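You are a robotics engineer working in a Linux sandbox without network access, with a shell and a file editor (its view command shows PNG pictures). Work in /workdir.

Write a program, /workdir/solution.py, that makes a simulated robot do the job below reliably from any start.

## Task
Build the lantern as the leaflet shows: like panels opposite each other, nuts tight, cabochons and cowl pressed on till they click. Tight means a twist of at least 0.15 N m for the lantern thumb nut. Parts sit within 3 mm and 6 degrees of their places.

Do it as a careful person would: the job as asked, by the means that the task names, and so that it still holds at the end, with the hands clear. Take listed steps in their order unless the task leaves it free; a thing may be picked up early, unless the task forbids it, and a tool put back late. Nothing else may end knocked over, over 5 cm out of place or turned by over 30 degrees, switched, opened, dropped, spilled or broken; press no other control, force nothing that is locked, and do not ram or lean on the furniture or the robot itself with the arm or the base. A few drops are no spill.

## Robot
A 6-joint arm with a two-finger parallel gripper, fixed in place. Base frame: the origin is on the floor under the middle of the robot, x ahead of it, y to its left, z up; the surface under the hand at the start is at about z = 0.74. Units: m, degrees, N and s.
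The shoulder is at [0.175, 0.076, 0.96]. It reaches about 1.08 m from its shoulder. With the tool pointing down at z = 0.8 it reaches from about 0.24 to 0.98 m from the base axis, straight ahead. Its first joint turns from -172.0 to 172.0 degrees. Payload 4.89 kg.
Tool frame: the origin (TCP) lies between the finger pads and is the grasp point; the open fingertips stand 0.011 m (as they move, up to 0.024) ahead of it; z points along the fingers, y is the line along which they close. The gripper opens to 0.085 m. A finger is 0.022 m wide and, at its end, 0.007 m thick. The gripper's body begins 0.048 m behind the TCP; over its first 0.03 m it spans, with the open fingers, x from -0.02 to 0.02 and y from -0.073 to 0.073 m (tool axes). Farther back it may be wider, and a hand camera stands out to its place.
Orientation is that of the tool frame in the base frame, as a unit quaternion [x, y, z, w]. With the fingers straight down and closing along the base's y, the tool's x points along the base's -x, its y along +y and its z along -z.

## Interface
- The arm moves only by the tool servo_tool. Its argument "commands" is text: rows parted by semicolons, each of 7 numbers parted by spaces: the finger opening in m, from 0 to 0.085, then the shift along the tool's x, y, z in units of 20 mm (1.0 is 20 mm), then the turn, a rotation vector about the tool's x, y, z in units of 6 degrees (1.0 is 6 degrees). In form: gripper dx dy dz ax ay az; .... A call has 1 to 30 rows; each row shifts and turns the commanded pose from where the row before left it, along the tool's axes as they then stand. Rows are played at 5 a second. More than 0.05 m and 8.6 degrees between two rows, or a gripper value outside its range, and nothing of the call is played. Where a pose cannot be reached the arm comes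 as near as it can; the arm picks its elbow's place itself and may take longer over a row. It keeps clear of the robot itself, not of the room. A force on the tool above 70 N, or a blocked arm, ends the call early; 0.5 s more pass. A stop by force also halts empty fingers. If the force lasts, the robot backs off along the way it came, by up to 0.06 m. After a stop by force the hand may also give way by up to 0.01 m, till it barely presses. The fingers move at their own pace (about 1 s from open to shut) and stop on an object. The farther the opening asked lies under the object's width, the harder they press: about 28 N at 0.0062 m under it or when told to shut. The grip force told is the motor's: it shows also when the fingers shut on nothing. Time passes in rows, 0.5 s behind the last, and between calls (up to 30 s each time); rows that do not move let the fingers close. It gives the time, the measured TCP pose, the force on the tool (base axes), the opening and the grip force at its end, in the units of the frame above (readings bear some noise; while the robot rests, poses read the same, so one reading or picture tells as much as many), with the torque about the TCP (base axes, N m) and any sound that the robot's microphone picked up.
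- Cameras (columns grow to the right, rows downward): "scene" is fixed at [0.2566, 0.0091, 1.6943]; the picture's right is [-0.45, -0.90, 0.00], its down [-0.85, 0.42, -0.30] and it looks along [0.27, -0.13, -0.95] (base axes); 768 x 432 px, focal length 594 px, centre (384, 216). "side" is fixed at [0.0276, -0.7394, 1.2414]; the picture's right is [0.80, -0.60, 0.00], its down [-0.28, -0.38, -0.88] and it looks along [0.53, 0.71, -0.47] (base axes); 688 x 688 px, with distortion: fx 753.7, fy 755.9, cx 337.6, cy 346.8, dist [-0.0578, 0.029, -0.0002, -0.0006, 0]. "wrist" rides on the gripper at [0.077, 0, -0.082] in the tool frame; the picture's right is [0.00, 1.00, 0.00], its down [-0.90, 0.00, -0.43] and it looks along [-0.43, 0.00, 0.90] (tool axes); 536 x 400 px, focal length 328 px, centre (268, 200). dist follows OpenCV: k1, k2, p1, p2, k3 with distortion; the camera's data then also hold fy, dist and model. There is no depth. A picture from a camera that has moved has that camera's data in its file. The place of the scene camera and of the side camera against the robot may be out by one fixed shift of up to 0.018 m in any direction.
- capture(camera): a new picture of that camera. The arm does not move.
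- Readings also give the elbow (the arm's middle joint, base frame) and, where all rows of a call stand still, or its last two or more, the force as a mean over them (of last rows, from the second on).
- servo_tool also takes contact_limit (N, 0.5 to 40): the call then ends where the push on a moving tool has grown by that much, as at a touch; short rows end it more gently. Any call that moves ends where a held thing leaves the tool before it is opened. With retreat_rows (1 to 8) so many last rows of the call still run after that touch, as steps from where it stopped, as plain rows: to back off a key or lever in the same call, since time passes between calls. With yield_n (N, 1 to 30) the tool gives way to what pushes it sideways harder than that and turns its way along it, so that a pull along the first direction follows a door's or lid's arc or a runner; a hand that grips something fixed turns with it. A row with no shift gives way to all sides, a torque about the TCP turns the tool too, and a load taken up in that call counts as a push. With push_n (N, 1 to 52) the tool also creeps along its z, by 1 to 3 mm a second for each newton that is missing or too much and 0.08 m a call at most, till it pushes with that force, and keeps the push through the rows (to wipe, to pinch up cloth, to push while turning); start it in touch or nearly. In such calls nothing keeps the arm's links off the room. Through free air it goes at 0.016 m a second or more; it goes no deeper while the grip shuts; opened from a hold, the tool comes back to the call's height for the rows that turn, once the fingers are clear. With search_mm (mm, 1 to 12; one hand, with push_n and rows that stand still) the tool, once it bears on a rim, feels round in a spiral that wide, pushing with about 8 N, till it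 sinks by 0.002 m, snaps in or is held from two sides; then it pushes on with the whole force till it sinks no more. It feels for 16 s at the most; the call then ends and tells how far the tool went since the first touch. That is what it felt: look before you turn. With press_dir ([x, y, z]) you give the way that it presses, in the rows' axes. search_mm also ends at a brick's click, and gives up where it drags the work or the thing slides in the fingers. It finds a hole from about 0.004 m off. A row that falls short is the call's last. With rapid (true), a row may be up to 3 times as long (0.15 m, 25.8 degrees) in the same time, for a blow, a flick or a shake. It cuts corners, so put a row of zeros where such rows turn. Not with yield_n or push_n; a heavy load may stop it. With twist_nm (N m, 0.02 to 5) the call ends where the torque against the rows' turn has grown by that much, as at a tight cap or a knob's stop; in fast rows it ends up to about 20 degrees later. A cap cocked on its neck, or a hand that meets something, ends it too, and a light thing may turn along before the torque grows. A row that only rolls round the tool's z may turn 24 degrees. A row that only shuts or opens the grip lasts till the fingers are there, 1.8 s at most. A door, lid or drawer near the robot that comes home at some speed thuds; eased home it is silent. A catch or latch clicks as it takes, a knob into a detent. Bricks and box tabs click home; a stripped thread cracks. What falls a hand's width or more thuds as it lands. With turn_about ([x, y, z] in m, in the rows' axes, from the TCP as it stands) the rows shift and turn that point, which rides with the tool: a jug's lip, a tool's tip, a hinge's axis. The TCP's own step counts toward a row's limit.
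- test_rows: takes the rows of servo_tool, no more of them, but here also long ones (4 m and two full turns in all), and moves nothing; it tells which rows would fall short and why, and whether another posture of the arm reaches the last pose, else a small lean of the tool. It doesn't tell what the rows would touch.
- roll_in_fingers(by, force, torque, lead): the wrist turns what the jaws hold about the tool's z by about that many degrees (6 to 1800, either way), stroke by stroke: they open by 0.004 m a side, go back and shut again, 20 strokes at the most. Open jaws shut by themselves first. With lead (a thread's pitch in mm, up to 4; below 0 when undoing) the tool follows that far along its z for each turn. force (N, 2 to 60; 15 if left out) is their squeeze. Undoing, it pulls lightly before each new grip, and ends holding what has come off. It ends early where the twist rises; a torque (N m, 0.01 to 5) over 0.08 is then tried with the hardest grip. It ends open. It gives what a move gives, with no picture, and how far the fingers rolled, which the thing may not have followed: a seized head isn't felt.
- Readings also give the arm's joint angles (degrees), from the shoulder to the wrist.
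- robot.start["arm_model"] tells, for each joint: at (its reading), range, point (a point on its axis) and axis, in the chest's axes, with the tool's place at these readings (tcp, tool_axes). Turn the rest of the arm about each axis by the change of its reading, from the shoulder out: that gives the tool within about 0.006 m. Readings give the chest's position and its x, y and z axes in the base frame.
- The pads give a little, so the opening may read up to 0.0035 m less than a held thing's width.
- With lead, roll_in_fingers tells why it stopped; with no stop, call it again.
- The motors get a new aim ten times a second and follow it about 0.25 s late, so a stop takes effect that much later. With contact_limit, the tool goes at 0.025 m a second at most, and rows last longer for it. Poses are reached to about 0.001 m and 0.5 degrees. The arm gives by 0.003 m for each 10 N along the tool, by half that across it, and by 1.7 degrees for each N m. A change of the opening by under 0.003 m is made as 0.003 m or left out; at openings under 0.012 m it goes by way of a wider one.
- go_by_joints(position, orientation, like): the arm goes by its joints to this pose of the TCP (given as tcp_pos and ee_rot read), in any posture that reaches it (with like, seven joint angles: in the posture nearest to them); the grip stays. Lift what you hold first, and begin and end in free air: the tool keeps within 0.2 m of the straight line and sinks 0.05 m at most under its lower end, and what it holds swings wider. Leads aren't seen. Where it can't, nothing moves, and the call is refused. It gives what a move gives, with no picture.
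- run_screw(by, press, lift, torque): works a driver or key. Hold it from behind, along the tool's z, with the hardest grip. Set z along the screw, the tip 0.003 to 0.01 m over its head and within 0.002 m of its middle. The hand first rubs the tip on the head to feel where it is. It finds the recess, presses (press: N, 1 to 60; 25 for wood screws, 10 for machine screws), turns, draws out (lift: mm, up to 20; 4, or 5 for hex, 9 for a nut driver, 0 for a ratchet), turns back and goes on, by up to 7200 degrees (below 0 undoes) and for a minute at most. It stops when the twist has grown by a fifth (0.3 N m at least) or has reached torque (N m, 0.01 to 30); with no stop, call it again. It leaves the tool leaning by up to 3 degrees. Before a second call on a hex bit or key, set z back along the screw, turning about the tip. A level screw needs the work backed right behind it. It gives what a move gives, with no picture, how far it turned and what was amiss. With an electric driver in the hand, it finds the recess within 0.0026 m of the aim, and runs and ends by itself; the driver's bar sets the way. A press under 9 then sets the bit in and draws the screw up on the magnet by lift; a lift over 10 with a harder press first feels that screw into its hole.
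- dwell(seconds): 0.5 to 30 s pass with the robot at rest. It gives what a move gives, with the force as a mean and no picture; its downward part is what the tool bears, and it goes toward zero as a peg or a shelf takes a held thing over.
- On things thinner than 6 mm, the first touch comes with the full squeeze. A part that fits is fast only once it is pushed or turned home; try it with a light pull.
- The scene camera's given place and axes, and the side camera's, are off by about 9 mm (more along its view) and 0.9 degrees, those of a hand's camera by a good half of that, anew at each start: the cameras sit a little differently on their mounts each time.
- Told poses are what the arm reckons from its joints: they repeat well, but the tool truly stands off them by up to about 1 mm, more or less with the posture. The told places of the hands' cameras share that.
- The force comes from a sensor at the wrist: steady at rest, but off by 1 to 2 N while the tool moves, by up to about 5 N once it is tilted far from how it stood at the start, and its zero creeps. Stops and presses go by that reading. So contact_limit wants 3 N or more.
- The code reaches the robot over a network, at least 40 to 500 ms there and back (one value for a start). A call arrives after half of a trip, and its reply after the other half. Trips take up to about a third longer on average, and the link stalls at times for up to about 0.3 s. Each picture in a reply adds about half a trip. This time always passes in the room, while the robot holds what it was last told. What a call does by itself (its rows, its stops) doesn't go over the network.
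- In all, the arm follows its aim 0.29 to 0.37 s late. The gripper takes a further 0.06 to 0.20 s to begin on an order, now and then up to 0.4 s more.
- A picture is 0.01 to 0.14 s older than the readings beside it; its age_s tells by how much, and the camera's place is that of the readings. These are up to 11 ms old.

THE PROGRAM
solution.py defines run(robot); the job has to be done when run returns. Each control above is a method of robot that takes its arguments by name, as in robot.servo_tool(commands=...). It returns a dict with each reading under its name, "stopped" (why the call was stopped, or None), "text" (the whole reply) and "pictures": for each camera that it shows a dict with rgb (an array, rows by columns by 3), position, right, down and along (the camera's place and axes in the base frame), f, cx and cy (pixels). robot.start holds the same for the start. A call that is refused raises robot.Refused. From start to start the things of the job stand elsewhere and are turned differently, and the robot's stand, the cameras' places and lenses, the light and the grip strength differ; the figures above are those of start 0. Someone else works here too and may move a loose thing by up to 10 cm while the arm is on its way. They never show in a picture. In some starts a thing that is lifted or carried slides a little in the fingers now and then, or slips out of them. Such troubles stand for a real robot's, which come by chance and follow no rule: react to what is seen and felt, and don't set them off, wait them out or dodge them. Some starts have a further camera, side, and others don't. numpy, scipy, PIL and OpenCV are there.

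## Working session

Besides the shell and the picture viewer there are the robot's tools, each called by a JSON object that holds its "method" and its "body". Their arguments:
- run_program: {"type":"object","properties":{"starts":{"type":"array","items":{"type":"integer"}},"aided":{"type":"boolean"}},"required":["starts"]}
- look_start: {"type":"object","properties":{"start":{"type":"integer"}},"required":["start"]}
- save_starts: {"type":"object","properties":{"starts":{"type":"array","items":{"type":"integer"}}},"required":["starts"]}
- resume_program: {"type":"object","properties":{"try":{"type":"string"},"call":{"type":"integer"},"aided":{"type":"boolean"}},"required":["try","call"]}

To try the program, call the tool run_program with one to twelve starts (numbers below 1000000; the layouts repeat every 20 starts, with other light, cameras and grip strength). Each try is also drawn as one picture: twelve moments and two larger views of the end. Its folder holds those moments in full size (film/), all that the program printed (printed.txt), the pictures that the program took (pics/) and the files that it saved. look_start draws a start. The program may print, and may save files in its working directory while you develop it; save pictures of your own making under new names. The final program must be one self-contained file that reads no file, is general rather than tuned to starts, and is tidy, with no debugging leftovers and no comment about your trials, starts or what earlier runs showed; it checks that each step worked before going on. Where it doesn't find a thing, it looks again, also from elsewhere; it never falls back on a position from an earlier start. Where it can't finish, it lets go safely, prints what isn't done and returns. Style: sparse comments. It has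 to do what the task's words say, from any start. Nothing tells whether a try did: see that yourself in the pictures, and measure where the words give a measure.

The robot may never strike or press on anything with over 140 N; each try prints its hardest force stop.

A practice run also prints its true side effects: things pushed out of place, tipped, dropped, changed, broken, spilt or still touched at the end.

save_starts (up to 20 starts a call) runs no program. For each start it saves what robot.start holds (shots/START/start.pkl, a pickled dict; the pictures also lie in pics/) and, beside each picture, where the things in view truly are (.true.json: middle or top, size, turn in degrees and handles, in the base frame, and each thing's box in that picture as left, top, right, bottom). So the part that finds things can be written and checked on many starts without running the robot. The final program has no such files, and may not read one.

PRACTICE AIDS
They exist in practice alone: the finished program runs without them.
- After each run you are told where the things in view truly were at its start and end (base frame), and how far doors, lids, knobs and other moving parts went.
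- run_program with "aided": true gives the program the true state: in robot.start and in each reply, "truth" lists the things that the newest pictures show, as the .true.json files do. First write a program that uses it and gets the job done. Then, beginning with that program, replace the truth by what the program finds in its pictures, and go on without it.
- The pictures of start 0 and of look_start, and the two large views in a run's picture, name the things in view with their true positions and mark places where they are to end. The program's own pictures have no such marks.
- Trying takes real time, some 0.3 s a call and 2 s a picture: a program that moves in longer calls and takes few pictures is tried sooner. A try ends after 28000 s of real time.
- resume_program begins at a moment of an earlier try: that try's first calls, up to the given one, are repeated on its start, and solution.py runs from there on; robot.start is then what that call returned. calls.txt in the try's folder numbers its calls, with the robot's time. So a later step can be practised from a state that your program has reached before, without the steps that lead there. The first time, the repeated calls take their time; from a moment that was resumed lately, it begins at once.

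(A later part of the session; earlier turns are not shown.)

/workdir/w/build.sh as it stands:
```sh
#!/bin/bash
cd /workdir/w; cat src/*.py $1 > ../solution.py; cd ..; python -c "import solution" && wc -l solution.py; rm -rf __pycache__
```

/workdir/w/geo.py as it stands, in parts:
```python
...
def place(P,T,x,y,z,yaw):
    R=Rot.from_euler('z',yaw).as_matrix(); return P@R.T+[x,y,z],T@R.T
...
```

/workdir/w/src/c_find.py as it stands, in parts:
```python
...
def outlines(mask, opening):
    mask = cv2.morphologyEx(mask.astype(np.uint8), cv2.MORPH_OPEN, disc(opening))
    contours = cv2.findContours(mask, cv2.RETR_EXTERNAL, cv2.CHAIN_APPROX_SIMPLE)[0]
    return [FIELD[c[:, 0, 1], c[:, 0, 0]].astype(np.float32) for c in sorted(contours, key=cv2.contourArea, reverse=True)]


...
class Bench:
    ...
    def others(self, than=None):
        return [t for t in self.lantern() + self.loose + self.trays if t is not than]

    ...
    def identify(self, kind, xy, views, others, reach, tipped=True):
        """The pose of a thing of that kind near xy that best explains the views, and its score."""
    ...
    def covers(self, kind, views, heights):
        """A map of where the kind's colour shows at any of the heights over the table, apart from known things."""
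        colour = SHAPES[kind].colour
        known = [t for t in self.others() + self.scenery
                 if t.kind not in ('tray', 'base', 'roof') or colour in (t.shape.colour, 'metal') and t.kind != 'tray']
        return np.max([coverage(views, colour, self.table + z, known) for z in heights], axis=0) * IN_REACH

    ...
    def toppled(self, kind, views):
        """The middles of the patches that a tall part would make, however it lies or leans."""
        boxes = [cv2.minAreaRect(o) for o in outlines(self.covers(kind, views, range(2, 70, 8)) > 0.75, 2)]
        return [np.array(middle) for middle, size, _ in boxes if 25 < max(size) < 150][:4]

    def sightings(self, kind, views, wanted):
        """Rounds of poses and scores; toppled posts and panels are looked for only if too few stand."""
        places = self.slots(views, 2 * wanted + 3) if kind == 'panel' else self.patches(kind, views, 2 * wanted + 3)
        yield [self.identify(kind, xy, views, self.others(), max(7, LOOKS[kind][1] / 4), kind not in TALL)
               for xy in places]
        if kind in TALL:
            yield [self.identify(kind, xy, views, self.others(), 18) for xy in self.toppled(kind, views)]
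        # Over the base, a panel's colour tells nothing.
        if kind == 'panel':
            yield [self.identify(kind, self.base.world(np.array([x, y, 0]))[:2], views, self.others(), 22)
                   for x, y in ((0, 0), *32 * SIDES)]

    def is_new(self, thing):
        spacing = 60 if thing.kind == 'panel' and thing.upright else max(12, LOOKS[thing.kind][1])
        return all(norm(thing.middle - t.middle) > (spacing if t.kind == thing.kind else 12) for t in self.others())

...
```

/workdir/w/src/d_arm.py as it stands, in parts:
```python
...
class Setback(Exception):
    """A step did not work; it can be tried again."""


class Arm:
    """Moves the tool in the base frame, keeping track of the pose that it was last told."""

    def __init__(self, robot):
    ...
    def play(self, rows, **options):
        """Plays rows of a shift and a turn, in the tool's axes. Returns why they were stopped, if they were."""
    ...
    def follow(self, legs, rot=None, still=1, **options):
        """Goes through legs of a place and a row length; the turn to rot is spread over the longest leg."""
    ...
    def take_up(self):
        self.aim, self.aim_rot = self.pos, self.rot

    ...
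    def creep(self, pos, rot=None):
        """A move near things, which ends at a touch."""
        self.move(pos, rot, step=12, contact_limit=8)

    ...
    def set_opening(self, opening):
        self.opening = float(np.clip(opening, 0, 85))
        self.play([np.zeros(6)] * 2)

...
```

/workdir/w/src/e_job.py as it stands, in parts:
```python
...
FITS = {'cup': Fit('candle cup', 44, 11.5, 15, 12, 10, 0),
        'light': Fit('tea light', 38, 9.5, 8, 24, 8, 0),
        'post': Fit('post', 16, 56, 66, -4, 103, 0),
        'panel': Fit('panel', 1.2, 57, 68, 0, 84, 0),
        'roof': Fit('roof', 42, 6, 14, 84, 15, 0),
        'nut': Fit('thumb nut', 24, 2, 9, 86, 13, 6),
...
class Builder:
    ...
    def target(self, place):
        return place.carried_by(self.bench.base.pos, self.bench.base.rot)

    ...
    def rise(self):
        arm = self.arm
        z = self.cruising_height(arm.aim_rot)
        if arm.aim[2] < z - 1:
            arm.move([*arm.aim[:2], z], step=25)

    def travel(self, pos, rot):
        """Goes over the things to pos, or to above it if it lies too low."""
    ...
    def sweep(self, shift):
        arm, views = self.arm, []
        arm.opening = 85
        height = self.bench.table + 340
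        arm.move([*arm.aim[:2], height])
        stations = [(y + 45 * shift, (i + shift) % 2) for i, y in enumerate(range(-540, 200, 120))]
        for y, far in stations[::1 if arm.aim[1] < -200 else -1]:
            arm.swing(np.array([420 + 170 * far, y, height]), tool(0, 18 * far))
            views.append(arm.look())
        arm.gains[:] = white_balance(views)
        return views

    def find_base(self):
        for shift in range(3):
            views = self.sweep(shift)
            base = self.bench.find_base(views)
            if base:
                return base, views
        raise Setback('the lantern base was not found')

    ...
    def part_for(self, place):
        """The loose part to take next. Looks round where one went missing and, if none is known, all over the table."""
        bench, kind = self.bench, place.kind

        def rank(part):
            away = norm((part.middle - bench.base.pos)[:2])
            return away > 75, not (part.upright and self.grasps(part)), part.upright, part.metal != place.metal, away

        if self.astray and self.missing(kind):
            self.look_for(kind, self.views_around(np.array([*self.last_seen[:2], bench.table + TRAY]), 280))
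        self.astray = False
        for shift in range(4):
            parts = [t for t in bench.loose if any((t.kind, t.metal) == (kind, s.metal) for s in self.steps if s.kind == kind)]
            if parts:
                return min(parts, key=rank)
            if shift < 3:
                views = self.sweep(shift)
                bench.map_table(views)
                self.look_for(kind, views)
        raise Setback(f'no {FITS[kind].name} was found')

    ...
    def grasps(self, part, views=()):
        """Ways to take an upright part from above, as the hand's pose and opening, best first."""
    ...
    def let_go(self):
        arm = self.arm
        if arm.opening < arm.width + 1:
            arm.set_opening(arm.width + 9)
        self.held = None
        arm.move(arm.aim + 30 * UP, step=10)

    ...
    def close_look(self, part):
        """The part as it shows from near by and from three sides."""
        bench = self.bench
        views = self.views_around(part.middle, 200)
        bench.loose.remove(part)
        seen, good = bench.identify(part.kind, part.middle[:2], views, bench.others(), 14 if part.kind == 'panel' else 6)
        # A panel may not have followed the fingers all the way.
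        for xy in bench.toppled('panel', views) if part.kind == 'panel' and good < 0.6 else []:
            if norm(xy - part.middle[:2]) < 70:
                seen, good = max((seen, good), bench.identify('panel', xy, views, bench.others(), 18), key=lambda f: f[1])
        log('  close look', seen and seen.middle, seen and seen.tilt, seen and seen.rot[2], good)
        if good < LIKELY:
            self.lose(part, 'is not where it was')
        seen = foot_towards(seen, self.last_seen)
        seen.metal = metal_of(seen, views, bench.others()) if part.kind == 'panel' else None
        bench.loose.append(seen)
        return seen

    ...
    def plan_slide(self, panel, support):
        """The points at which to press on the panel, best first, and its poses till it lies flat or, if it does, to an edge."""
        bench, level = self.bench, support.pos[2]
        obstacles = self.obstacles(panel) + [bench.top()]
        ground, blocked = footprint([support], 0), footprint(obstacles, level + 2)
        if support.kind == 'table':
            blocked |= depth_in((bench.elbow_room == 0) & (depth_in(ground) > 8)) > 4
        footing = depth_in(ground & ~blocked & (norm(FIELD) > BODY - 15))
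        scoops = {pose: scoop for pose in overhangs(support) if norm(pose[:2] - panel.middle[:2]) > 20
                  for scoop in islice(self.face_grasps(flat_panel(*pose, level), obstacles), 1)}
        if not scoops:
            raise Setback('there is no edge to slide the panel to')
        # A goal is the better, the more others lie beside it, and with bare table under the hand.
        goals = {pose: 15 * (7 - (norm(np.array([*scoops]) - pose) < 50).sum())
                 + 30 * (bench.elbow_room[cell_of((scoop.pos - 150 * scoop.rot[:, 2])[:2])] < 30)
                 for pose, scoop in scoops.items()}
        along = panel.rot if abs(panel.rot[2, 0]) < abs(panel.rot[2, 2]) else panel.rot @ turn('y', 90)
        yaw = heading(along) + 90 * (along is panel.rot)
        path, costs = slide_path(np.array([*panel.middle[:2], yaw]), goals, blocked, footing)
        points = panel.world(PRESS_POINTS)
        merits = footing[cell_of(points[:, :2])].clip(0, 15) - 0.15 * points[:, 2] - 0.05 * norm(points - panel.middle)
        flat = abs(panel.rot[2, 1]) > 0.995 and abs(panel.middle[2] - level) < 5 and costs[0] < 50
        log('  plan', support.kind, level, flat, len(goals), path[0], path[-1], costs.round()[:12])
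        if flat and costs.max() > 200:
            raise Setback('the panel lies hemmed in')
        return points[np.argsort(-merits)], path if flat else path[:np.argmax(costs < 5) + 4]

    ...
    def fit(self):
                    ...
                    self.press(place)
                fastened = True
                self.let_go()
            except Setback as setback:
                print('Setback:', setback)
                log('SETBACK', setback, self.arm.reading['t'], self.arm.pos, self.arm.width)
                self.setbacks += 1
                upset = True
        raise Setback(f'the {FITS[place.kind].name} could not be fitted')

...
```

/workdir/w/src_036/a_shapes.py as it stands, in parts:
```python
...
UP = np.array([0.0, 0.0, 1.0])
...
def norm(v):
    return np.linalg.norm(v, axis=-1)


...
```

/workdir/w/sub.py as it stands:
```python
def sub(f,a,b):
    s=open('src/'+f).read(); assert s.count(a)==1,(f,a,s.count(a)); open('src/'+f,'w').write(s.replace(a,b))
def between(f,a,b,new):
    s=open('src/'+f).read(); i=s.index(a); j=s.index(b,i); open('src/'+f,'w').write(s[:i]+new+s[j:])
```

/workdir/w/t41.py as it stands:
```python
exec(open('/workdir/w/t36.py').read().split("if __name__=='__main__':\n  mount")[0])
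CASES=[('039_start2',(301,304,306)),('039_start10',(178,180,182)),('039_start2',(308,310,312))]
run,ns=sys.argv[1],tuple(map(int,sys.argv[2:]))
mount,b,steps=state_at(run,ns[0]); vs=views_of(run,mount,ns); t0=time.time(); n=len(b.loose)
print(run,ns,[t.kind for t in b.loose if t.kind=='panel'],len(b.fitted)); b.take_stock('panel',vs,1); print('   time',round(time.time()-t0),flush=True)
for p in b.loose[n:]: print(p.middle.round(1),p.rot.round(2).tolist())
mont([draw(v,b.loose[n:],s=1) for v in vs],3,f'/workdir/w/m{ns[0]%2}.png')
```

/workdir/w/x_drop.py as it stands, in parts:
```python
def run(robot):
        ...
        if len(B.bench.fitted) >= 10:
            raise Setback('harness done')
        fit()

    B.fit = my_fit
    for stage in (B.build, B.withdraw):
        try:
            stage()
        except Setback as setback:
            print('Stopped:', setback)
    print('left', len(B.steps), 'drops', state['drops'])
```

View /workdir/w/a.png

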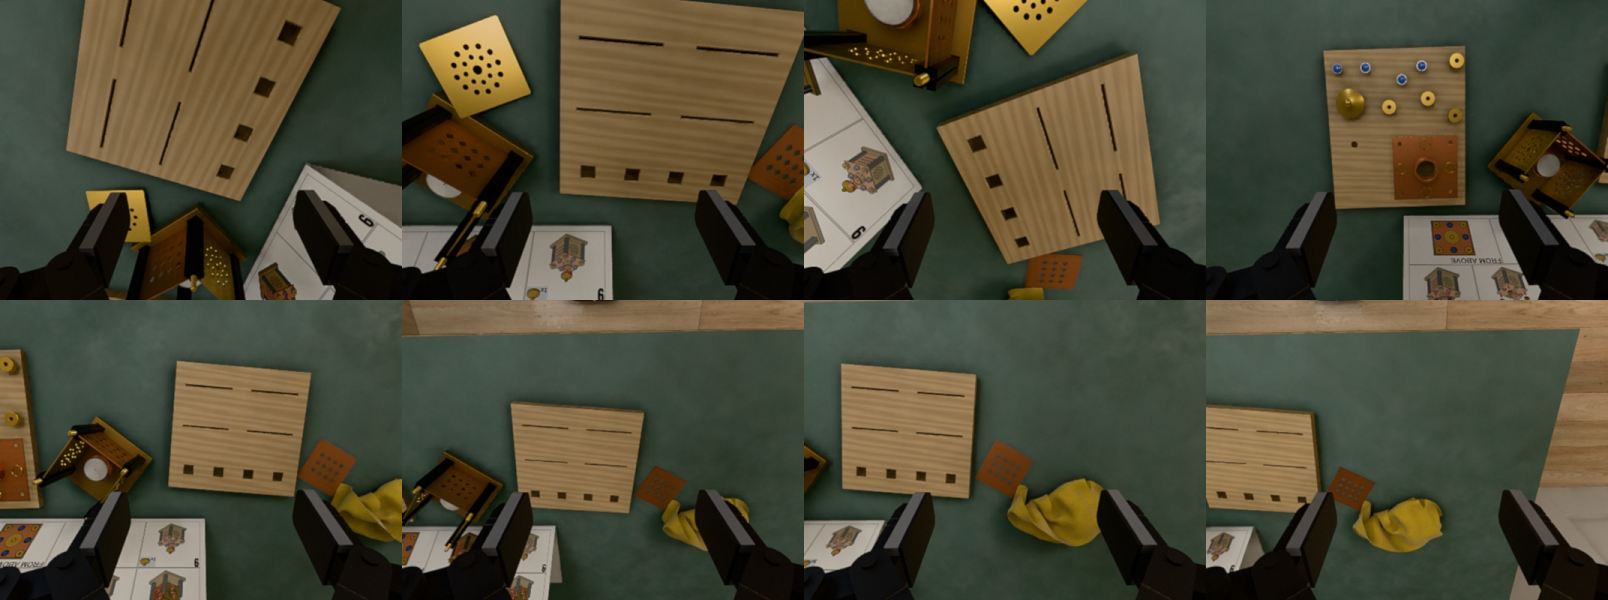

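```bash
cd /workdir/w; cat > p2.py <<'E'
from sub import *
between('c_find.py',"        boxes = [cv2.minAreaRect(o) for o in outlines(self.covers(kind, views, range(2, 70, 8)) > 0.75, 2)]","    def sightings(",'''        mask, middles = self.covers(kind, views, range(2, 70, 8)) > 0.75, []
        # The wider opening parts a panel from whatever of its colour it touches.
        for middle, size, _ in map(cv2.minAreaRect, outlines(mask, 2) + outlines(mask, 26)):
            if 25 < max(size) < 150 and all(norm(middle - other) > 15 for other in middles):
                middles.append(np.array(middle))
        return middles[:5]

''')
sub('e_job.py',"""                seen, good = max((seen, good), bench.identify('panel', xy, views, bench.others(), 18), key=lambda f: f[1])
""","""                other, better = bench.identify('panel', xy, views, bench.others(), 18)
                if better > good and bench.is_new(other):
                    seen, good = other, better
""")
sub('d_arm.py','''    """A step did not work; it can be tried again."""
''','''    """A step did not work; it can be tried again."""


class Impasse(Exception):
    """The job can't go on."""
''')
sub('e_job.py',"""        for shift in range(4):
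            parts =""","""        for shift in range(5):
            parts =""")
sub('e_job.py',"            if shift < 3:\n                views = self.sweep(shift)","            if shift < 4:\n                views = self.sweep(shift)")
sub('e_job.py',"raise Setback(f'no {FITS[kind].name} was found')","raise Impasse(f'no {FITS[kind].name} was found')")
sub('e_job.py',"raise Setback('the panel lies hemmed in')","raise Impasse('the panel lies hemmed in')")
sub('e_job.py',"raise Setback('the lantern base was not found')","raise Impasse('the lantern base was not found')")
sub('e_job.py',"raise Setback(f'the {FITS[place.kind].name} could not be fitted')","raise Impasse(f'the {FITS[place.kind].name} could not be fitted')")
sub('e_job.py',"(y + 45 * shift, (i + shift) % 2)","(y + (0, 45, 90, -60)[shift], (i + shift) % 2)")
E
python p2.py; ./build.sh; sed -i "s/except Setback as setback:\n            print('Stopped/XX/" x_drop.py; python - <<'E'
s=open('/workdir/w/x_drop.py').read()
s=s.replace("except Setback as setback:\n            print('Stopped","except Exception as setback:\n            print('Stopped")
open('/workdir/w/x_drop.py','w').write(s)
E
export OMP_NUM_THREADS=1 OPENBLAS_NUM_THREADS=1; timeout 500 python t41.py 040_start13 980 982 984 986 988 990 992
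```

```text
1981 solution.py
040_start13 (980, 982, 984, 986, 988, 990, 992) [] 9
  found panel [674.76 120.46 740.67] 89 0.79 True
   time 72
[638.8 141.2 741.2] [[-0.5, 0.01, -0.87], [-0.87, -0.02, 0.5], [-0.01, 1.0, 0.01]]
```

```bash
cd /workdir/w; cat > e6.py <<'E'
for place in [s for s in b.fitted if s.kind == 'nut']:
    t = B.target(place)
    fitted = b.fitted; b.fitted = [s for s in fitted if s is not place]
    pos, rot, opening = B.grasps(t)[0]; b.fitted = fitted
    arm.opening = opening
    B.travel(pos, rot); arm.creep(pos + 20 * UP, rot); arm.follow([(pos, 2.5)], contact_limit=6)
    arm.set_opening(0); arm.play([np.zeros(6)] * 3)
    zero, out = arm.reading['ft_torque'][2], []
    for k in range(1, 16):
        arm.play([np.r_[0, 0, 0, 0, 0, 0.25], np.zeros(6), np.zeros(6)])
        out.append(round(arm.reading['ft_torque'][2] - zero, 3))
        if abs(out[-1]) > 0.17: break
    print('width', round(arm.width, 1), 'torque at each 0.25 deg', out)
    arm.play([np.r_[0, 0, 0, 0, 0, -0.25 * k], np.zeros(6)]); arm.take_up()
    B.let_go()
B.rise()
E
export OMP_NUM_THREADS=1 OPENBLAS_NUM_THREADS=1; python mkx.py 037_start52 20 e6.py && ./build.sh x_res.py; tail -2 ../runs/037_start52/calls.txt
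```

```text
2009 solution.py
414 1427.5 s servo_tool
415 1429.6 s servo_tool
```

{"method": "resume_program", "body": {"try": "037_start52", "call": 415}}

```text
start 52: the program ran to its end; ended at 1571 s after 87 calls; force stops 0; side effects: none; picture: runs/041_start52/film.png
truly, at the start (base frame, m): lantern base middle [0.465, -0.107, 0.796], turned -84.0 degrees; grooved post middle [0.528, 0.184, 0.788], turned -96.0 degrees; grooved post middle [0.522, 0.13, 0.788], turned -96.0 degrees; grooved post middle [0.517, 0.076, 0.788], turned -96.0 degrees; grooved post middle [0.511, 0.023, 0.788], turned -96.0 degrees; brass lantern panel middle [0.376, 0.175, 0.785], turned -96.0 degrees; brass lantern panel middle [0.435, 0.054, 0.785], turned -96.0 degrees; copper lantern panel middle [0.365, 0.061, 0.785], turned -96.0 degrees; copper lantern panel middle [0.446, 0.168, 0.785], turned -96.0 degrees; candle cup middle [0.492, -0.438, 0.754], turned -90.0 degrees; tea light middle [0.57, -0.438, 0.762], turned -90.0 degrees; lantern roof middle [0.535, -0.287, 0.765], turned 39.0 degrees; lantern thumb nut middle [0.428, -0.264, 0.761], turned -90.0 degrees; resin cabochon middle [0.366, -0.302, 0.762], turned -10.0 degrees; lantern thumb nut middle [0.428, -0.318, 0.761], turned -90.0 degrees; resin cabochon middle [0.362, -0.362, 0.762], turned -90.0 degrees
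truly, at the end (base frame, m): lantern base middle [0.465, -0.107, 0.796], turned -84.0 degrees; grooved post middle [0.515, -0.146, 0.794], turned -84.0 degrees; grooved post middle [0.426, -0.157, 0.794], turned -84.0 degrees; grooved post middle [0.416, -0.067, 0.794], turned -84.0 degrees; grooved post middle [0.505, -0.057, 0.794], turned -84.0 degrees; brass lantern panel middle [0.421, -0.111, 0.795], turned -84.0 degrees; brass lantern panel middle [0.511, -0.102, 0.795], turned -84.0 degrees; copper lantern panel middle [0.461, -0.062, 0.795], turned -173.0 degrees; copper lantern panel middle [0.471, -0.151, 0.795], turned -173.0 degrees; candle cup middle [0.465, -0.107, 0.776], turned -84.0 degrees; tea light middle [0.465, -0.106, 0.786], turned -84.0 degrees; lantern roof middle [0.466, -0.107, 0.849], turned 6.0 degrees; lantern thumb nut middle [0.505, -0.057, 0.847], turned -113.0 degrees; resin cabochon middle [0.51, -0.102, 0.848], turned -4.0 degrees; lantern thumb nut middle [0.415, -0.067, 0.847], turned -114.0 degrees; resin cabochon middle [0.461, -0.063, 0.848], turned -174.0 degrees
width 22.0 torque at each 0.25 deg [-0.03, 0.08, 0.12, 0.12, 0.12, 0.22]
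width 22.5 torque at each 0.25 deg [-0.05, 0.13, 0.08, 0.06, -0.06, 0.08, -0.03, 0.12, -0.04, 0.05, -0.01, 0.16, 0.09, 0.0, 0.01]
width 22.5 torque at each 0.25 deg [0.07, 0.02, 0.04, 0.07, 0.03, 0.04, 0.03, 0.05, 0.01, 0.09, 0.17, 0.03, 0.11, 0.14, 0.1]
width 22.5 torque at each 0.25 deg [0.01, 0.01, -0.01, 0.0, 0.01, 0.01, -0.02, 0.07, 0.1, 0.03, 0.0, 0.13, 0.11, 0.12, 0.06]
```

```bash
cd /workdir/w; ls; cat build.sh; wc -l src/*.py; cat e6.py; cat mkx.py
```

```text
T.pkl
a.png
ann.py
b.png
build.sh
cache
chk.py
col.py
dev.py
dev2.py
dev3.py
dev4.py
dump.py
e1.py
e2.py
e3.py
e4.py
e5.py
e6.py
g1.py
geo.py
lg.sh
m0.png
m1.png
m2.png
m3.png
mkres.py
mkx.py
mm.py
mont.py
mount0.pkl
mounts.pkl
o0.txt
o1.txt
p2.py
par0.pkl
px.py
px0.pkl
px1.pkl
src
src_011
src_015
src_018
src_019
src_033
src_036
stock0.pkl
stock1.pkl
sub.py
t1.py
t10.py
t11.py
t12.py
t13.py
t14.py
t15.py
t16.py
t17.py
t18.py
t19.py
t2.py
t20.py
t21.py
t22.py
t23.py
t24.py
t25.py
t26.py
t27.py
t28.py
t29.py
t3.py
t30.py
t31.py
t32.py
t33.py
t34.py
t35.py
t36.py
t37.py
t38.py
t39.py
t4.py
t40.py
t41.py
t5.py
t6.py
t7.py
t8.py
t9.py
x_a.py
x_b.py
x_drop.py
x_move.py
x_res.py
x_side.py
xlib.py
#!/bin/bash
cd /workdir/w; cat src/*.py $1 > ../solution.py; cd ..; python -c "import solution" && wc -l solution.py; rm -rf __pycache__
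  221 src/a_shapes.py
  272 src/b_vision.py
  405 src/c_find.py
  197 src/d_arm.py
  880 src/e_job.py
    6 src/z_dev.py
 1981 total
for place in [s for s in b.fitted if s.kind == 'nut']:
    t = B.target(place)
    fitted = b.fitted; b.fitted = [s for s in fitted if s is not place]
    pos, rot, opening = B.grasps(t)[0]; b.fitted = fitted
    arm.opening = opening
    B.travel(pos, rot); arm.creep(pos + 20 * UP, rot); arm.follow([(pos, 2.5)], contact_limit=6)
    arm.set_opening(0); arm.play([np.zeros(6)] * 3)
    zero, out = arm.reading['ft_torque'][2], []
    for k in range(1, 16):
        arm.play([np.r_[0, 0, 0, 0, 0, 0.25], np.zeros(6), np.zeros(6)])
        out.append(round(arm.reading['ft_torque'][2] - zero, 3))
        if abs(out[-1]) > 0.17: break
    print('width', round(arm.width, 1), 'torque at each 0.25 deg', out)
    arm.play([np.r_[0, 0, 0, 0, 0, -0.25 * k], np.zeros(6)]); arm.take_up()
    B.let_go()
B.rise()
# mkx.py RUN NFIT file: dev harness with mount, base and gains set; the body comes from file
import sys,re,pickle
exec(open('/workdir/w/dev2.py').read())
run,nfit=sys.argv[1],int(sys.argv[2]); body=open(sys.argv[3]).read()
mount,base=runmount(run); b=Bench(); b.base=base; b.table=base.pos[2]-14
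vs=[pview(run,n,mount,w) for n,w in looks(run)[:12]]
b.scenery=find_leaflet(vs,b.table); b.map_table(vs)
import io,contextlib
with contextlib.redirect_stdout(io.StringIO()): b.take_stock('panel',vs,4)
T=lambda t:f"Thing({t.kind!r}, {t.pos.tolist()}, np.array({t.rot.tolist()}), Shape({t.shape.colour!r}, [Solid({t.shape.corners.tolist()})]))"
import zlib,base64
room=base64.b64encode(zlib.compress(b.elbow_room.clip(0,255).astype('u1').tobytes())).decode()
open('x_res.py','w').write(f'''

def run(robot):
    import zlib, base64
    B = Builder(robot); arm = B.arm; b = B.bench
    arm.mount[:] = {mount.tolist()}; arm.gains[:] = {rungains(run).tolist()}
    b.base = Thing('base', {base.pos.tolist()}, turn('z', {heading(base.rot)})); b.table = b.base.pos[2] - PLATE
    b.fitted, B.steps = B.steps[:{nfit}], B.steps[{nfit}:]
    b.scenery = [{', '.join(map(T,b.scenery))}]
    b.trays = [{', '.join(map(T,b.trays))}]
    b.elbow_room = np.frombuffer(zlib.decompress(base64.b64decode({room!r})), 'u1').reshape(FIELD.shape[:2]).astype(float)
    homes = [{', '.join(f"Thing('panel', {t.pos.tolist()}, turn('z', {heading(t.rot)}))" for t in b.loose)}]
'''+''.join('    '+l+'\n' for l in body.splitlines()))
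```

```bash
cd /workdir/w; cat src/e_job.py | sed -n 1,420p
```

```text
# ---------------------------------------------------------------- the job

# width: between the pads; tips: the fingertips' height over the foot; waist: the height of the middle of the band
# that the pads hold; seat: the foot's height over the base plate; lead: how far over its seat it begins to go in;
# loose: how far over its seat it rests before it is fastened.
Fit = namedtuple('Fit', 'name width tips waist seat lead loose')
FITS = {'cup': Fit('candle cup', 44, 11.5, 15, 12, 10, 0),
        'light': Fit('tea light', 38, 9.5, 8, 24, 8, 0),
        'post': Fit('post', 16, 56, 66, -4, 103, 0),
        'panel': Fit('panel', 1.2, 57, 68, 0, 84, 0),
        'roof': Fit('roof', 42, 6, 14, 84, 15, 0),
        'nut': Fit('thumb nut', 24, 2, 9, 86, 13, 6),
        'cabochon': Fit('cabochon', 16, 5.5, 7, 86.5, 4, 1.4),
        'cowl': Fit('cowl', 48, 3, 9.5, 101.2, 6.5, 1.4)}
# rise: how far the closing fingers raise a fallen panel; raised: its pose then.
Scoop = namedtuple('Scoop', 'pos rot opening rise raised')
SYMMETRY = {'post': 90, 'panel': 180, 'roof': 90}
TILTS = (-55, 66)
TIGHT = 0.22  # N m
SLIDE = 26  # the most that a part can slide in the fingers and still be held
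GRIPS = np.array([(aside, 0, depth) for depth in (10, 7, 5, 3.5, 2, 0.5) for aside in (0, -3.5, 3.5, -6.5, 6.5)])


def seat(kind, xy=(0, 0), yaw=0, metal=None):
    place = Thing(kind, [*xy, FITS[kind].seat], turn('z', yaw))
    place.metal = metal
    return place


def leaflet_steps():
    steps = [seat('cup'), seat('light')] + [seat('post', c * ROD_PITCH) for c in CORNERS]
    steps += [seat('panel', SIDES[i] * ROD_PITCH, 90 * (i + 1), ('brass', 'copper')[i % 2]) for i in (0, 2, 1, 3)]
    steps += [seat('roof')] + [seat('nut', CORNERS[i] * ROD_PITCH) for i in (0, 2, 1, 3)]
    return steps + [seat('cabochon', s * RING_PITCH) for s in SIDES] + [seat('cowl')]


class Builder:
    def __init__(self, robot):
        self.arm = Arm(robot)
        self.bench = Bench()
        self.steps = leaflet_steps()
        self.held = self.held_width = self.taken_at = None
        self.last_seen, self.astray = np.zeros(3), False
        self.setbacks, self.snags = 0, []

    # ---- getting about

    def obstacles(self, than=None):
        return self.bench.others(than) + self.bench.scenery

    def target(self, place):
        return place.carried_by(self.bench.base.pos, self.bench.base.rot)

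    def in_hand(self):
        return self.held.carried_by(self.arm.pos, self.arm.rot)

    def cruising_height(self, rot):
        """The TCP height at which the hand and what it holds pass over everything."""
        lowest = Thing('hand', np.zeros(3), rot, swept_hand(16, 85)).bottom
        if self.held:
            hanging = self.held.carried_by(np.zeros(3), rot)
            lowest = min(lowest, hanging.bottom - np.clip(hanging.top - lowest - 10, 0, 20))
        return max([t.top for t in self.bench.others()] + [self.bench.table]) + 14 - lowest

    def rise(self):
        arm = self.arm
        z = self.cruising_height(arm.aim_rot)
        if arm.aim[2] < z - 1:
            arm.move([*arm.aim[:2], z], step=25)

    def travel(self, pos, rot):
        """Goes over the things to pos, or to above it if it lies too low."""
        arm = self.arm
        self.rise()
        z = max(self.cruising_height(rot), self.cruising_height(DOWN))
        if arm.aim[2] < z - 4:
            arm.move([*arm.aim[:2], z])
        halfway = (arm.aim + pos)[:2] / 2
        if norm(halfway) < BODY + 30 and norm((arm.aim - pos)[:2]) > 200:
            arm.move([*halfway * (BODY + 90) / norm(halfway), max(z, pos[2])])
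        arm.swing(np.array([*pos[:2], max(z, pos[2])]), rot)

    def face(self, pos, rot):
        """Makes the turn to rot over the things, unless it is slight."""
        if abs(tool_yaw(rot) - tool_yaw(self.arm.aim_rot)) > 5:
            self.travel(pos, rot)

    def view_of(self, point, distance, yaw, tilt=0, aside=0):
        rot, scenery = tool(yaw, tilt), self.bench.scenery
        pos = point - rot @ (CAMERA_AT + distance * CAMERA_ALONG + [0, aside, 0])
        pos[2] = max(pos[2], self.cruising_height(rot))
        for _ in range(20):
            room = clearance(Thing('hand', pos, rot, swept_hand(85, 85)), scenery)
            if room > 25 and norm(pos[:2]) > BODY - 30 and wrist_fits(pos, rot, scenery):
                break
            pos[:2] += 15 * np.sign(500 - norm(pos[:2])) * pos[:2] / norm(pos[:2])
        self.travel(pos, rot)
        return self.arm.look()

    def views_around(self, point, distance):
        self.arm.opening = 85
        yaws = (65, 0, -75) if tool_yaw(self.arm.aim_rot) > 0 else (-75, 0, 65)
        return [self.view_of(point, distance, yaw) for yaw in yaws]

    # ---- looking

    def sweep(self, shift):
        arm, views = self.arm, []
        arm.opening = 85
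        height = self.bench.table + 340
        arm.move([*arm.aim[:2], height])
        stations = [(y + (0, 45, 90, -60)[shift], (i + shift) % 2) for i, y in enumerate(range(-540, 200, 120))]
        for y, far in stations[::1 if arm.aim[1] < -200 else -1]:
            arm.swing(np.array([420 + 170 * far, y, height]), tool(0, 18 * far))
            views.append(arm.look())
        arm.gains[:] = white_balance(views)
        return views

    def find_base(self):
        for shift in range(3):
            views = self.sweep(shift)
            base = self.bench.find_base(views)
            if base:
                return base, views
        raise Impasse('the lantern base was not found')

    def survey(self):
        bench = self.bench
        bench.base, views = self.find_base()
        bench.scenery = find_leaflet(views, bench.table)
        views += [self.view_of(bench.base.pos + 30 * UP, *station) for station in (
            (270, 0, 20, 60), (230, 70, 0, -30), (230, 0, -14), (230, -80, 0, 30), (320, -110, 12))]
        bench.base = calibrate(bench.base, views)
        log('mount', self.arm.mount, bench.base.pos, heading(bench.base.rot))
        bench.table = bench.base.pos[2] - PLATE
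        bench.scenery = find_leaflet(views, bench.table)
        bench.map_table(views)
        for kind in ('roof', 'post', 'panel', 'cowl', 'cup', 'light', 'nut', 'cabochon'):
            bench.take_stock(kind, views, self.missing(kind))
        posts = [t.pos for t in bench.loose if t.kind == 'post']
        if posts and bench.trays and self.missing('post') + self.missing('panel'):
            rack = min(bench.trays, key=lambda t: norm(t.pos - posts[0]))
            views = self.views_around(rack.pos + 30 * UP, 300)
            for kind in ('post', 'panel'):
                bench.take_stock(kind, views, self.missing(kind))

    def missing(self, kind):
        return sum(s.kind == kind for s in self.steps) - sum(t.kind == kind for t in self.bench.loose)

    def look_for(self, kind, views):
        known = len(self.bench.loose)
        self.bench.take_stock(kind, views, self.missing(kind))
        for part in self.bench.loose[known:]:
            part.doubtful = kind == 'panel'

    def part_for(self, place):
        """The loose part to take next. Looks round where one went missing and, if none is known, all over the table."""
        bench, kind = self.bench, place.kind

        def rank(part):
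            away = norm((part.middle - bench.base.pos)[:2])
            return away > 75, not (part.upright and self.grasps(part)), part.upright, part.metal != place.metal, away

        if self.astray and self.missing(kind):
            self.look_for(kind, self.views_around(np.array([*self.last_seen[:2], bench.table + TRAY]), 280))
        self.astray = False
        for shift in range(5):
            parts = [t for t in bench.loose if any((t.kind, t.metal) == (kind, s.metal) for s in self.steps if s.kind == kind)]
            if parts:
                return min(parts, key=rank)
            if shift < 4:
                views = self.sweep(shift)
                bench.map_table(views)
                self.look_for(kind, views)
        raise Impasse(f'no {FITS[kind].name} was found')

    def track_lantern(self, views, others=()):
        """Brings the lantern's pose up to date. Returns whether it is about where it was thought to be."""
        bench = self.bench
        whole = bench.whole()
        others = [*others, *bench.loose, *bench.trays]
        if sum(len(view.edges_of(whole, others)[0]) for view in views) < 150:
            return True
        seen = refine(whole, views, others, [1, 1, 0, 0, 0, 1], (4, 2.5, 1.5, 1.2))
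        edges = scan(seen, views, others, np.zeros((1, 3)))[0][0]
        log('  lantern', seen.pos, heading(seen.rot), (seen.pos - whole.pos)[:2], round(wrap(heading(seen.rot) - heading(whole.rot)), 2), round(edges, 2))
        if edges > 0.36:
            bench.base = bench.base.at(seen.pos, seen.rot)
        return edges > 0.36

    def find_lantern(self):
        """Finds the lantern again after it has been moved."""
        bench = self.bench
        whole, shifts = bench.whole(), grid(120, 2.5)
        views = [self.view_of(whole.pos + 40 * UP, 380, yaw) for yaw in (-40, 0, 40)]
        others = [self.held.carried_by(view.hand.pos, view.hand.rot) for view in views if self.held]
        guesses = [whole.at(whole.pos, turn('z', a) @ whole.rot) for a in range(-45, 45, 3)]
        best = max(((edges.max(), guess.at(guess.pos + shifts[edges.argmax()])) for guess in guesses
                    for edges in scan(guess, views, bench.loose + others, shifts)[:1]), key=lambda b: b[0])[1]
        bench.base = bench.base.at(best.pos, best.rot)
        if not self.track_lantern(views, others):
            bench.base = bench.base.at(whole.pos, whole.rot)
            raise Setback('the lantern was not found')

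    def part_at(self, place, views):
        """The part that the views show at the place or a little over it, if any."""
        part, rises = self.target(place), np.arange(-1, min(FITS[place.kind].lead, SLIDE) + 2, 0.5)
        merits = merit(*scan(part, views, self.bench.others(), rises[:, None] * UP)[:2]) - 0.002 * rises
        log('  in place', rises[merits.argmax()], round(merits.max(), 2), round(merits[2], 2))
        return part.at(part.pos + rises[merits.argmax()] * UP) if merits.max() > 0.3 else None

    def inspect(self, place):
        """Looks at the place from one side, and from all round if that leaves a doubt."""
        arm, target = self.arm, self.target(place)
        arm.opening = max(arm.opening, 60)
        rot = tool(tool_yaw(arm.aim_rot))
        self.travel([*target.pos[:2], target.top + 75] + rot @ [10, 45, 0], rot)
        views = [arm.look()]
        part = self.part_at(place, views) if self.track_lantern(views, [target]) else None
        if part and self.is_seated(part, place):
            return part
        views = self.views_around(target.middle, 220)
        if not self.track_lantern(views):
            self.find_lantern()
        return self.part_at(place, views)

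    def is_seated(self, part, place):
        return part.pos[2] - self.target(place).pos[2] < (4 if part.kind == 'panel' else 2.5)

    def confirm(self, part, views):
        """Brings a loose part's pose up to date."""
        bench = self.bench
        others = bench.others(part)
        guesses = [part.at(part.pos, turn('z', a) @ part.rot) for a in (range(-24, 25, 6) if part.kind == 'post' else [0])]
        seen = bench.settle(best_of(guesses, views, others, grid(4, 0.8))[0], views, others)
        good = min(score(seen, [view], others) for view in views)
        log('  confirm', part.kind, seen.pos, seen.pos - part.pos, round(seen.tilt, 1), round(wrap(heading(seen.rot), 90), 1), round(good, 2))
        if good < LIKELY:
            self.lose(part, 'is not where it was')
        if part in bench.loose:
            seen = bench.way_up(seen, views, others)
        part.pos, part.rot = seen.pos, seen.rot
        if not part.upright:
            raise Setback(f'the {FITS[part.kind].name} does not stand upright')

    def miss(self, part):
        """Notes that the part has to be looked for again, around where it was."""
        if part in self.bench.loose:
            self.bench.loose.remove(part)
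        self.last_seen, self.astray = part.pos, True

    def lose(self, part, why):
        self.miss(part)
        raise Setback(f'the {FITS[part.kind].name} {why}')

    # ---- taking

    def grasps(self, part, views=()):
        """Ways to take an upright part from above, as the hand's pose and opening, best first."""
        fit = FITS[part.kind]
        if part.kind in TALL:
            yaws, waist = wrap(heading(part.rot) + np.arange(0, 360, SYMMETRY[part.kind])), 5
        elif part.kind == 'roof':
            # The collar has twelve flats.
            yaws, waist = wrap(heading(part.rot) + np.arange(15, 360, 30)), fit.waist
        else:
            yaws, waist = range(-165, 166, 15), fit.waist
        tips = max([part.pos[2] + fit.tips] + [t.top + 1.6 for t in self.bench.trays if t.distance(part.pos[None])[0] < 2])
        pos = np.array([*part.world(waist * UP)[:2], tips + tip_reach(fit.width)])
        obstacles = [t for t in self.obstacles(part) if t.top > tips - 1]
        found = []
        for yaw, spare in product(yaws, (12,) if part.kind == 'panel' else (12, 6)):
            rot = tool(yaw)
            lean = abs(part.rot[:, 2] @ rot) * (part.top - part.pos[2])
            opening = round(fit.width + spare + 2 * lean[1])
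            room = clearance(Thing('hand', pos, rot, swept_hand(fit.width, opening)), obstacles)
            if room > 1 and can_lift(pos, rot, self.bench.scenery):
                cost = abs(yaw - wrap(heading(self.bench.base.rot), 90)) / 30 - min(room, 7) - spare / 5 + lean[0]
                pads = [(x, side * (opening / 2 + y), tip_reach(fit.width))
                        for x in (-10, -5, 0, 5, 10) for y in (0, 4, 8) for side in (1, -1)]
                cost += 25 * clutter(pos + np.array(pads) @ rot.T, views, [part]) * (part.kind not in (*TALL, 'roof'))
                cost += 12 * sum(norm(pos - at) < 10 and abs(rot[:, 1] @ axes[:, 1]) > 0.8 for at, axes in self.snags)
                found.append((cost, pos, rot, opening))
        return [g[1:] for g in sorted(found, key=lambda g: g[0])]

    def close_on(self, part, pos, width, tolerance):
        """Lowers the open hand from just over a part to pos and grips."""
        arm, opening = self.arm, self.arm.opening
        if arm.follow([(pos + 5 * UP, 5), (pos, 2.5)], contact_limit=6):
            self.snags.append((pos, arm.aim_rot))
            self.lose(part, 'was in the way of the fingers')
        log('  at grasp', arm.pos - pos, tool_angles(arm.rot), opening)
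        arm.set_opening(width - 16)
        if not max(0.5, width - 3 * tolerance) < arm.width < width + tolerance:
            log('  width', arm.width)
            arm.set_opening(opening)
            self.lose(part, 'did not come between the fingers')
        self.held, self.held_width = part.seen_from(arm.pos, arm.rot), arm.width
        self.taken_at = pos, arm.aim_rot
        if part in self.bench.loose:
            self.bench.loose.remove(part)

    def pick(self, part):
        arm, fit, views = self.arm, FITS[part.kind], []

        def plan():
            grasps = self.grasps(part, views[:1])
            if not grasps:
                raise Setback(f'there is no room to take the {fit.name}')
            arm.opening = grasps[0][2]
            return grasps[0][:2]

        pos, rot = plan()
        above = part.top + 10 + tip_reach(fit.width)
        # A panel seen edge on tells little, so it is looked at from either side.
        for station in [(20, 55, 0), (20, -55, 0)] if part.kind == 'panel' else [(0, 0, -70)]:
            self.travel(pos + rot @ station, rot)
            views.append(arm.look())
        self.confirm(part, views)
        pos, rot = plan()
        if part.kind == 'panel':
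            self.travel(pos, rot)
        else:
            self.face(pos, rot)
            arm.creep([*pos[:2], above], rot)
            self.confirm(part, views + [arm.look()])
            pos, rot = plan()
            self.face(pos, rot)
        arm.creep([*pos[:2], above - 4], rot)
        self.close_on(part, pos, fit.width, 1.3)
        self.square_up()

    def square_up(self):
        """The closing pads centre a part and set its faces along them."""
        part = self.held
        x = part.world(FITS[part.kind].waist * UP)[0]
        self.held = part.at([x, 0, part.pos[2]], DOWN @ turn('z', heading(DOWN @ part.rot) * (part.kind == 'roof')))
        log('  held', self.held.pos, self.arm.width, self.arm.reading['grasp_force'])

    def lift(self):
        self.arm.move(self.arm.aim + 14 * UP, step=5, contact_limit=12)
        self.rise()

    def holding(self):
        return self.held is not None and max(0.5, self.held_width - 6, self.arm.opening) < self.arm.width < self.held_width + 4

    def check_hold(self, view):
        """Finds out whether the held part is still there, and how far it has slid."""
        if not self.holding():
            self.lose(self.in_hand(), 'left the fingers')
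        if self.held.kind == 'panel':
            return
        part, others, slides = self.in_hand(), self.bench.others(), np.arange(-3, SLIDE, 0.5)
        if part.kind == 'roof':
            guesses = [part.at(part.pos, turn('z', a) @ part.rot) for a in range(-16, 17, 2)]
            part = best_of(guesses, [view], others, -slides[:, None] * UP)[0]
            part = refine(part, [view], others, [0.5, 0.5, 2, 0, 0, 2], (4, 2.5, 1.5, 1.2))
            log('  hold roof', part.pos - self.in_hand().pos, heading(part.rot @ self.in_hand().rot.T), score(part, [view], others))
        else:
            edges = scan(part, [view], others, -slides[:, None] * UP)[0]
            slide = slides[edges.argmax()]
            log('  hold', round(edges[6], 2), slide, round(edges.max(), 2))
            if abs(slide) > 1.6 and edges.max() > edges[slides == 0][0] + 0.05:
                part = refine(part.at(part.pos - slide * UP), [view], others, [0.1, 0.1, 2, 0, 0, 0])
                log('  SLID', part.pos - self.in_hand().pos)
        self.held = part.seen_from(self.arm.pos, self.arm.rot)

    def let_go(self):
        arm = self.arm
        if arm.opening < arm.width + 1:
            arm.set_opening(arm.width + 9)
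        self.held = None
        arm.move(arm.aim + 30 * UP, step=10)

    def set_down(self, pos, rot):
        arm = self.arm
        self.travel(pos, rot)
        arm.follow([(pos + 8 * UP, 5), (pos - 3 * UP, 1.5)], contact_limit=4)
        self.miss(self.in_hand())
        log('  set down', self.last_seen, tool_angles(rot), arm.pos - pos, arm.width)
        self.let_go()

    # ---- parts that lie badly

    def turns(self, part):
        """Ways to hold and turn a part, as the hand's yaw and its tilt before and after, best first."""
        axis, options = part.rot[:, 2], []
        rests = [t for t in (0, *LOOKS[part.kind][2]) if t == 0 or t < part.tilt - 15]
        first, step = (heading(part.rot), 90) if part.kind in TALL else (np.degrees(np.arctan2(axis[1], axis[0])), 15)
        for yaw in wrap(first + np.arange(0, 360, step)):
            across = tool(yaw)[:, 1]
            askew = np.degrees(np.arcsin(min(1, abs(across @ axis))))
            lean = np.degrees(np.arctan2(np.cross(UP, axis) @ across, axis[2]))
            tilts = {*range(-54, 64, 9), TILTS[1], np.clip(round(lean), *TILTS)}
            ends = {*tilts, *np.clip([round(tilt - lean) for tilt in tilts], *TILTS)}
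            for tilt, end in product(tilts, ends):
                costs = [200 + min(askew, 90 - askew) / 3] if end == tilt else []
                for rest in rests if askew < 7 else []:
                    short = abs(abs(wrap(lean + end - tilt)) - rest)
                    # The cup can't stand on its peg, so it has to come upright in an upright hand.
                    if part.kind == 'cup' and rest == 0 and (end or short > 4):
                        continue
                    if short < (4 if part.kind == 'post' else 18):
                        costs.append(rest + short)
                if costs:
                    options.append((min(costs) + abs(tilt) / 8 + abs(end) / 8 + abs(yaw) / 30, yaw, tilt, end))
        return [option[1:] for option in sorted(options)]

    def turning_grasps(self, part):
        """Ways to take a part that is tipped or hemmed in, with the tilt at which to set it down, best first."""
        waist, obstacles = part.world(FITS[part.kind].waist * UP), self.obstacles(part) + [self.bench.top()]
        for yaw, tilt, end in self.turns(part):
            rot, after = tool(yaw, tilt), tool(0, end)
            span = (part.world(part.shape.corners) - waist) @ rot[:, 1]
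            width = round(np.ptp(span))
            if width > 76 or not can_lift(waist, rot, obstacles):
                continue
            middle = waist + rot @ [0, (span.max() + span.min()) / 2, -tip_reach(width)]
            hand = Thing('hand', middle, rot, swept_hand(width, width + 8))
            turned = part.seen_from(middle, rot).carried_by(middle, after)
```

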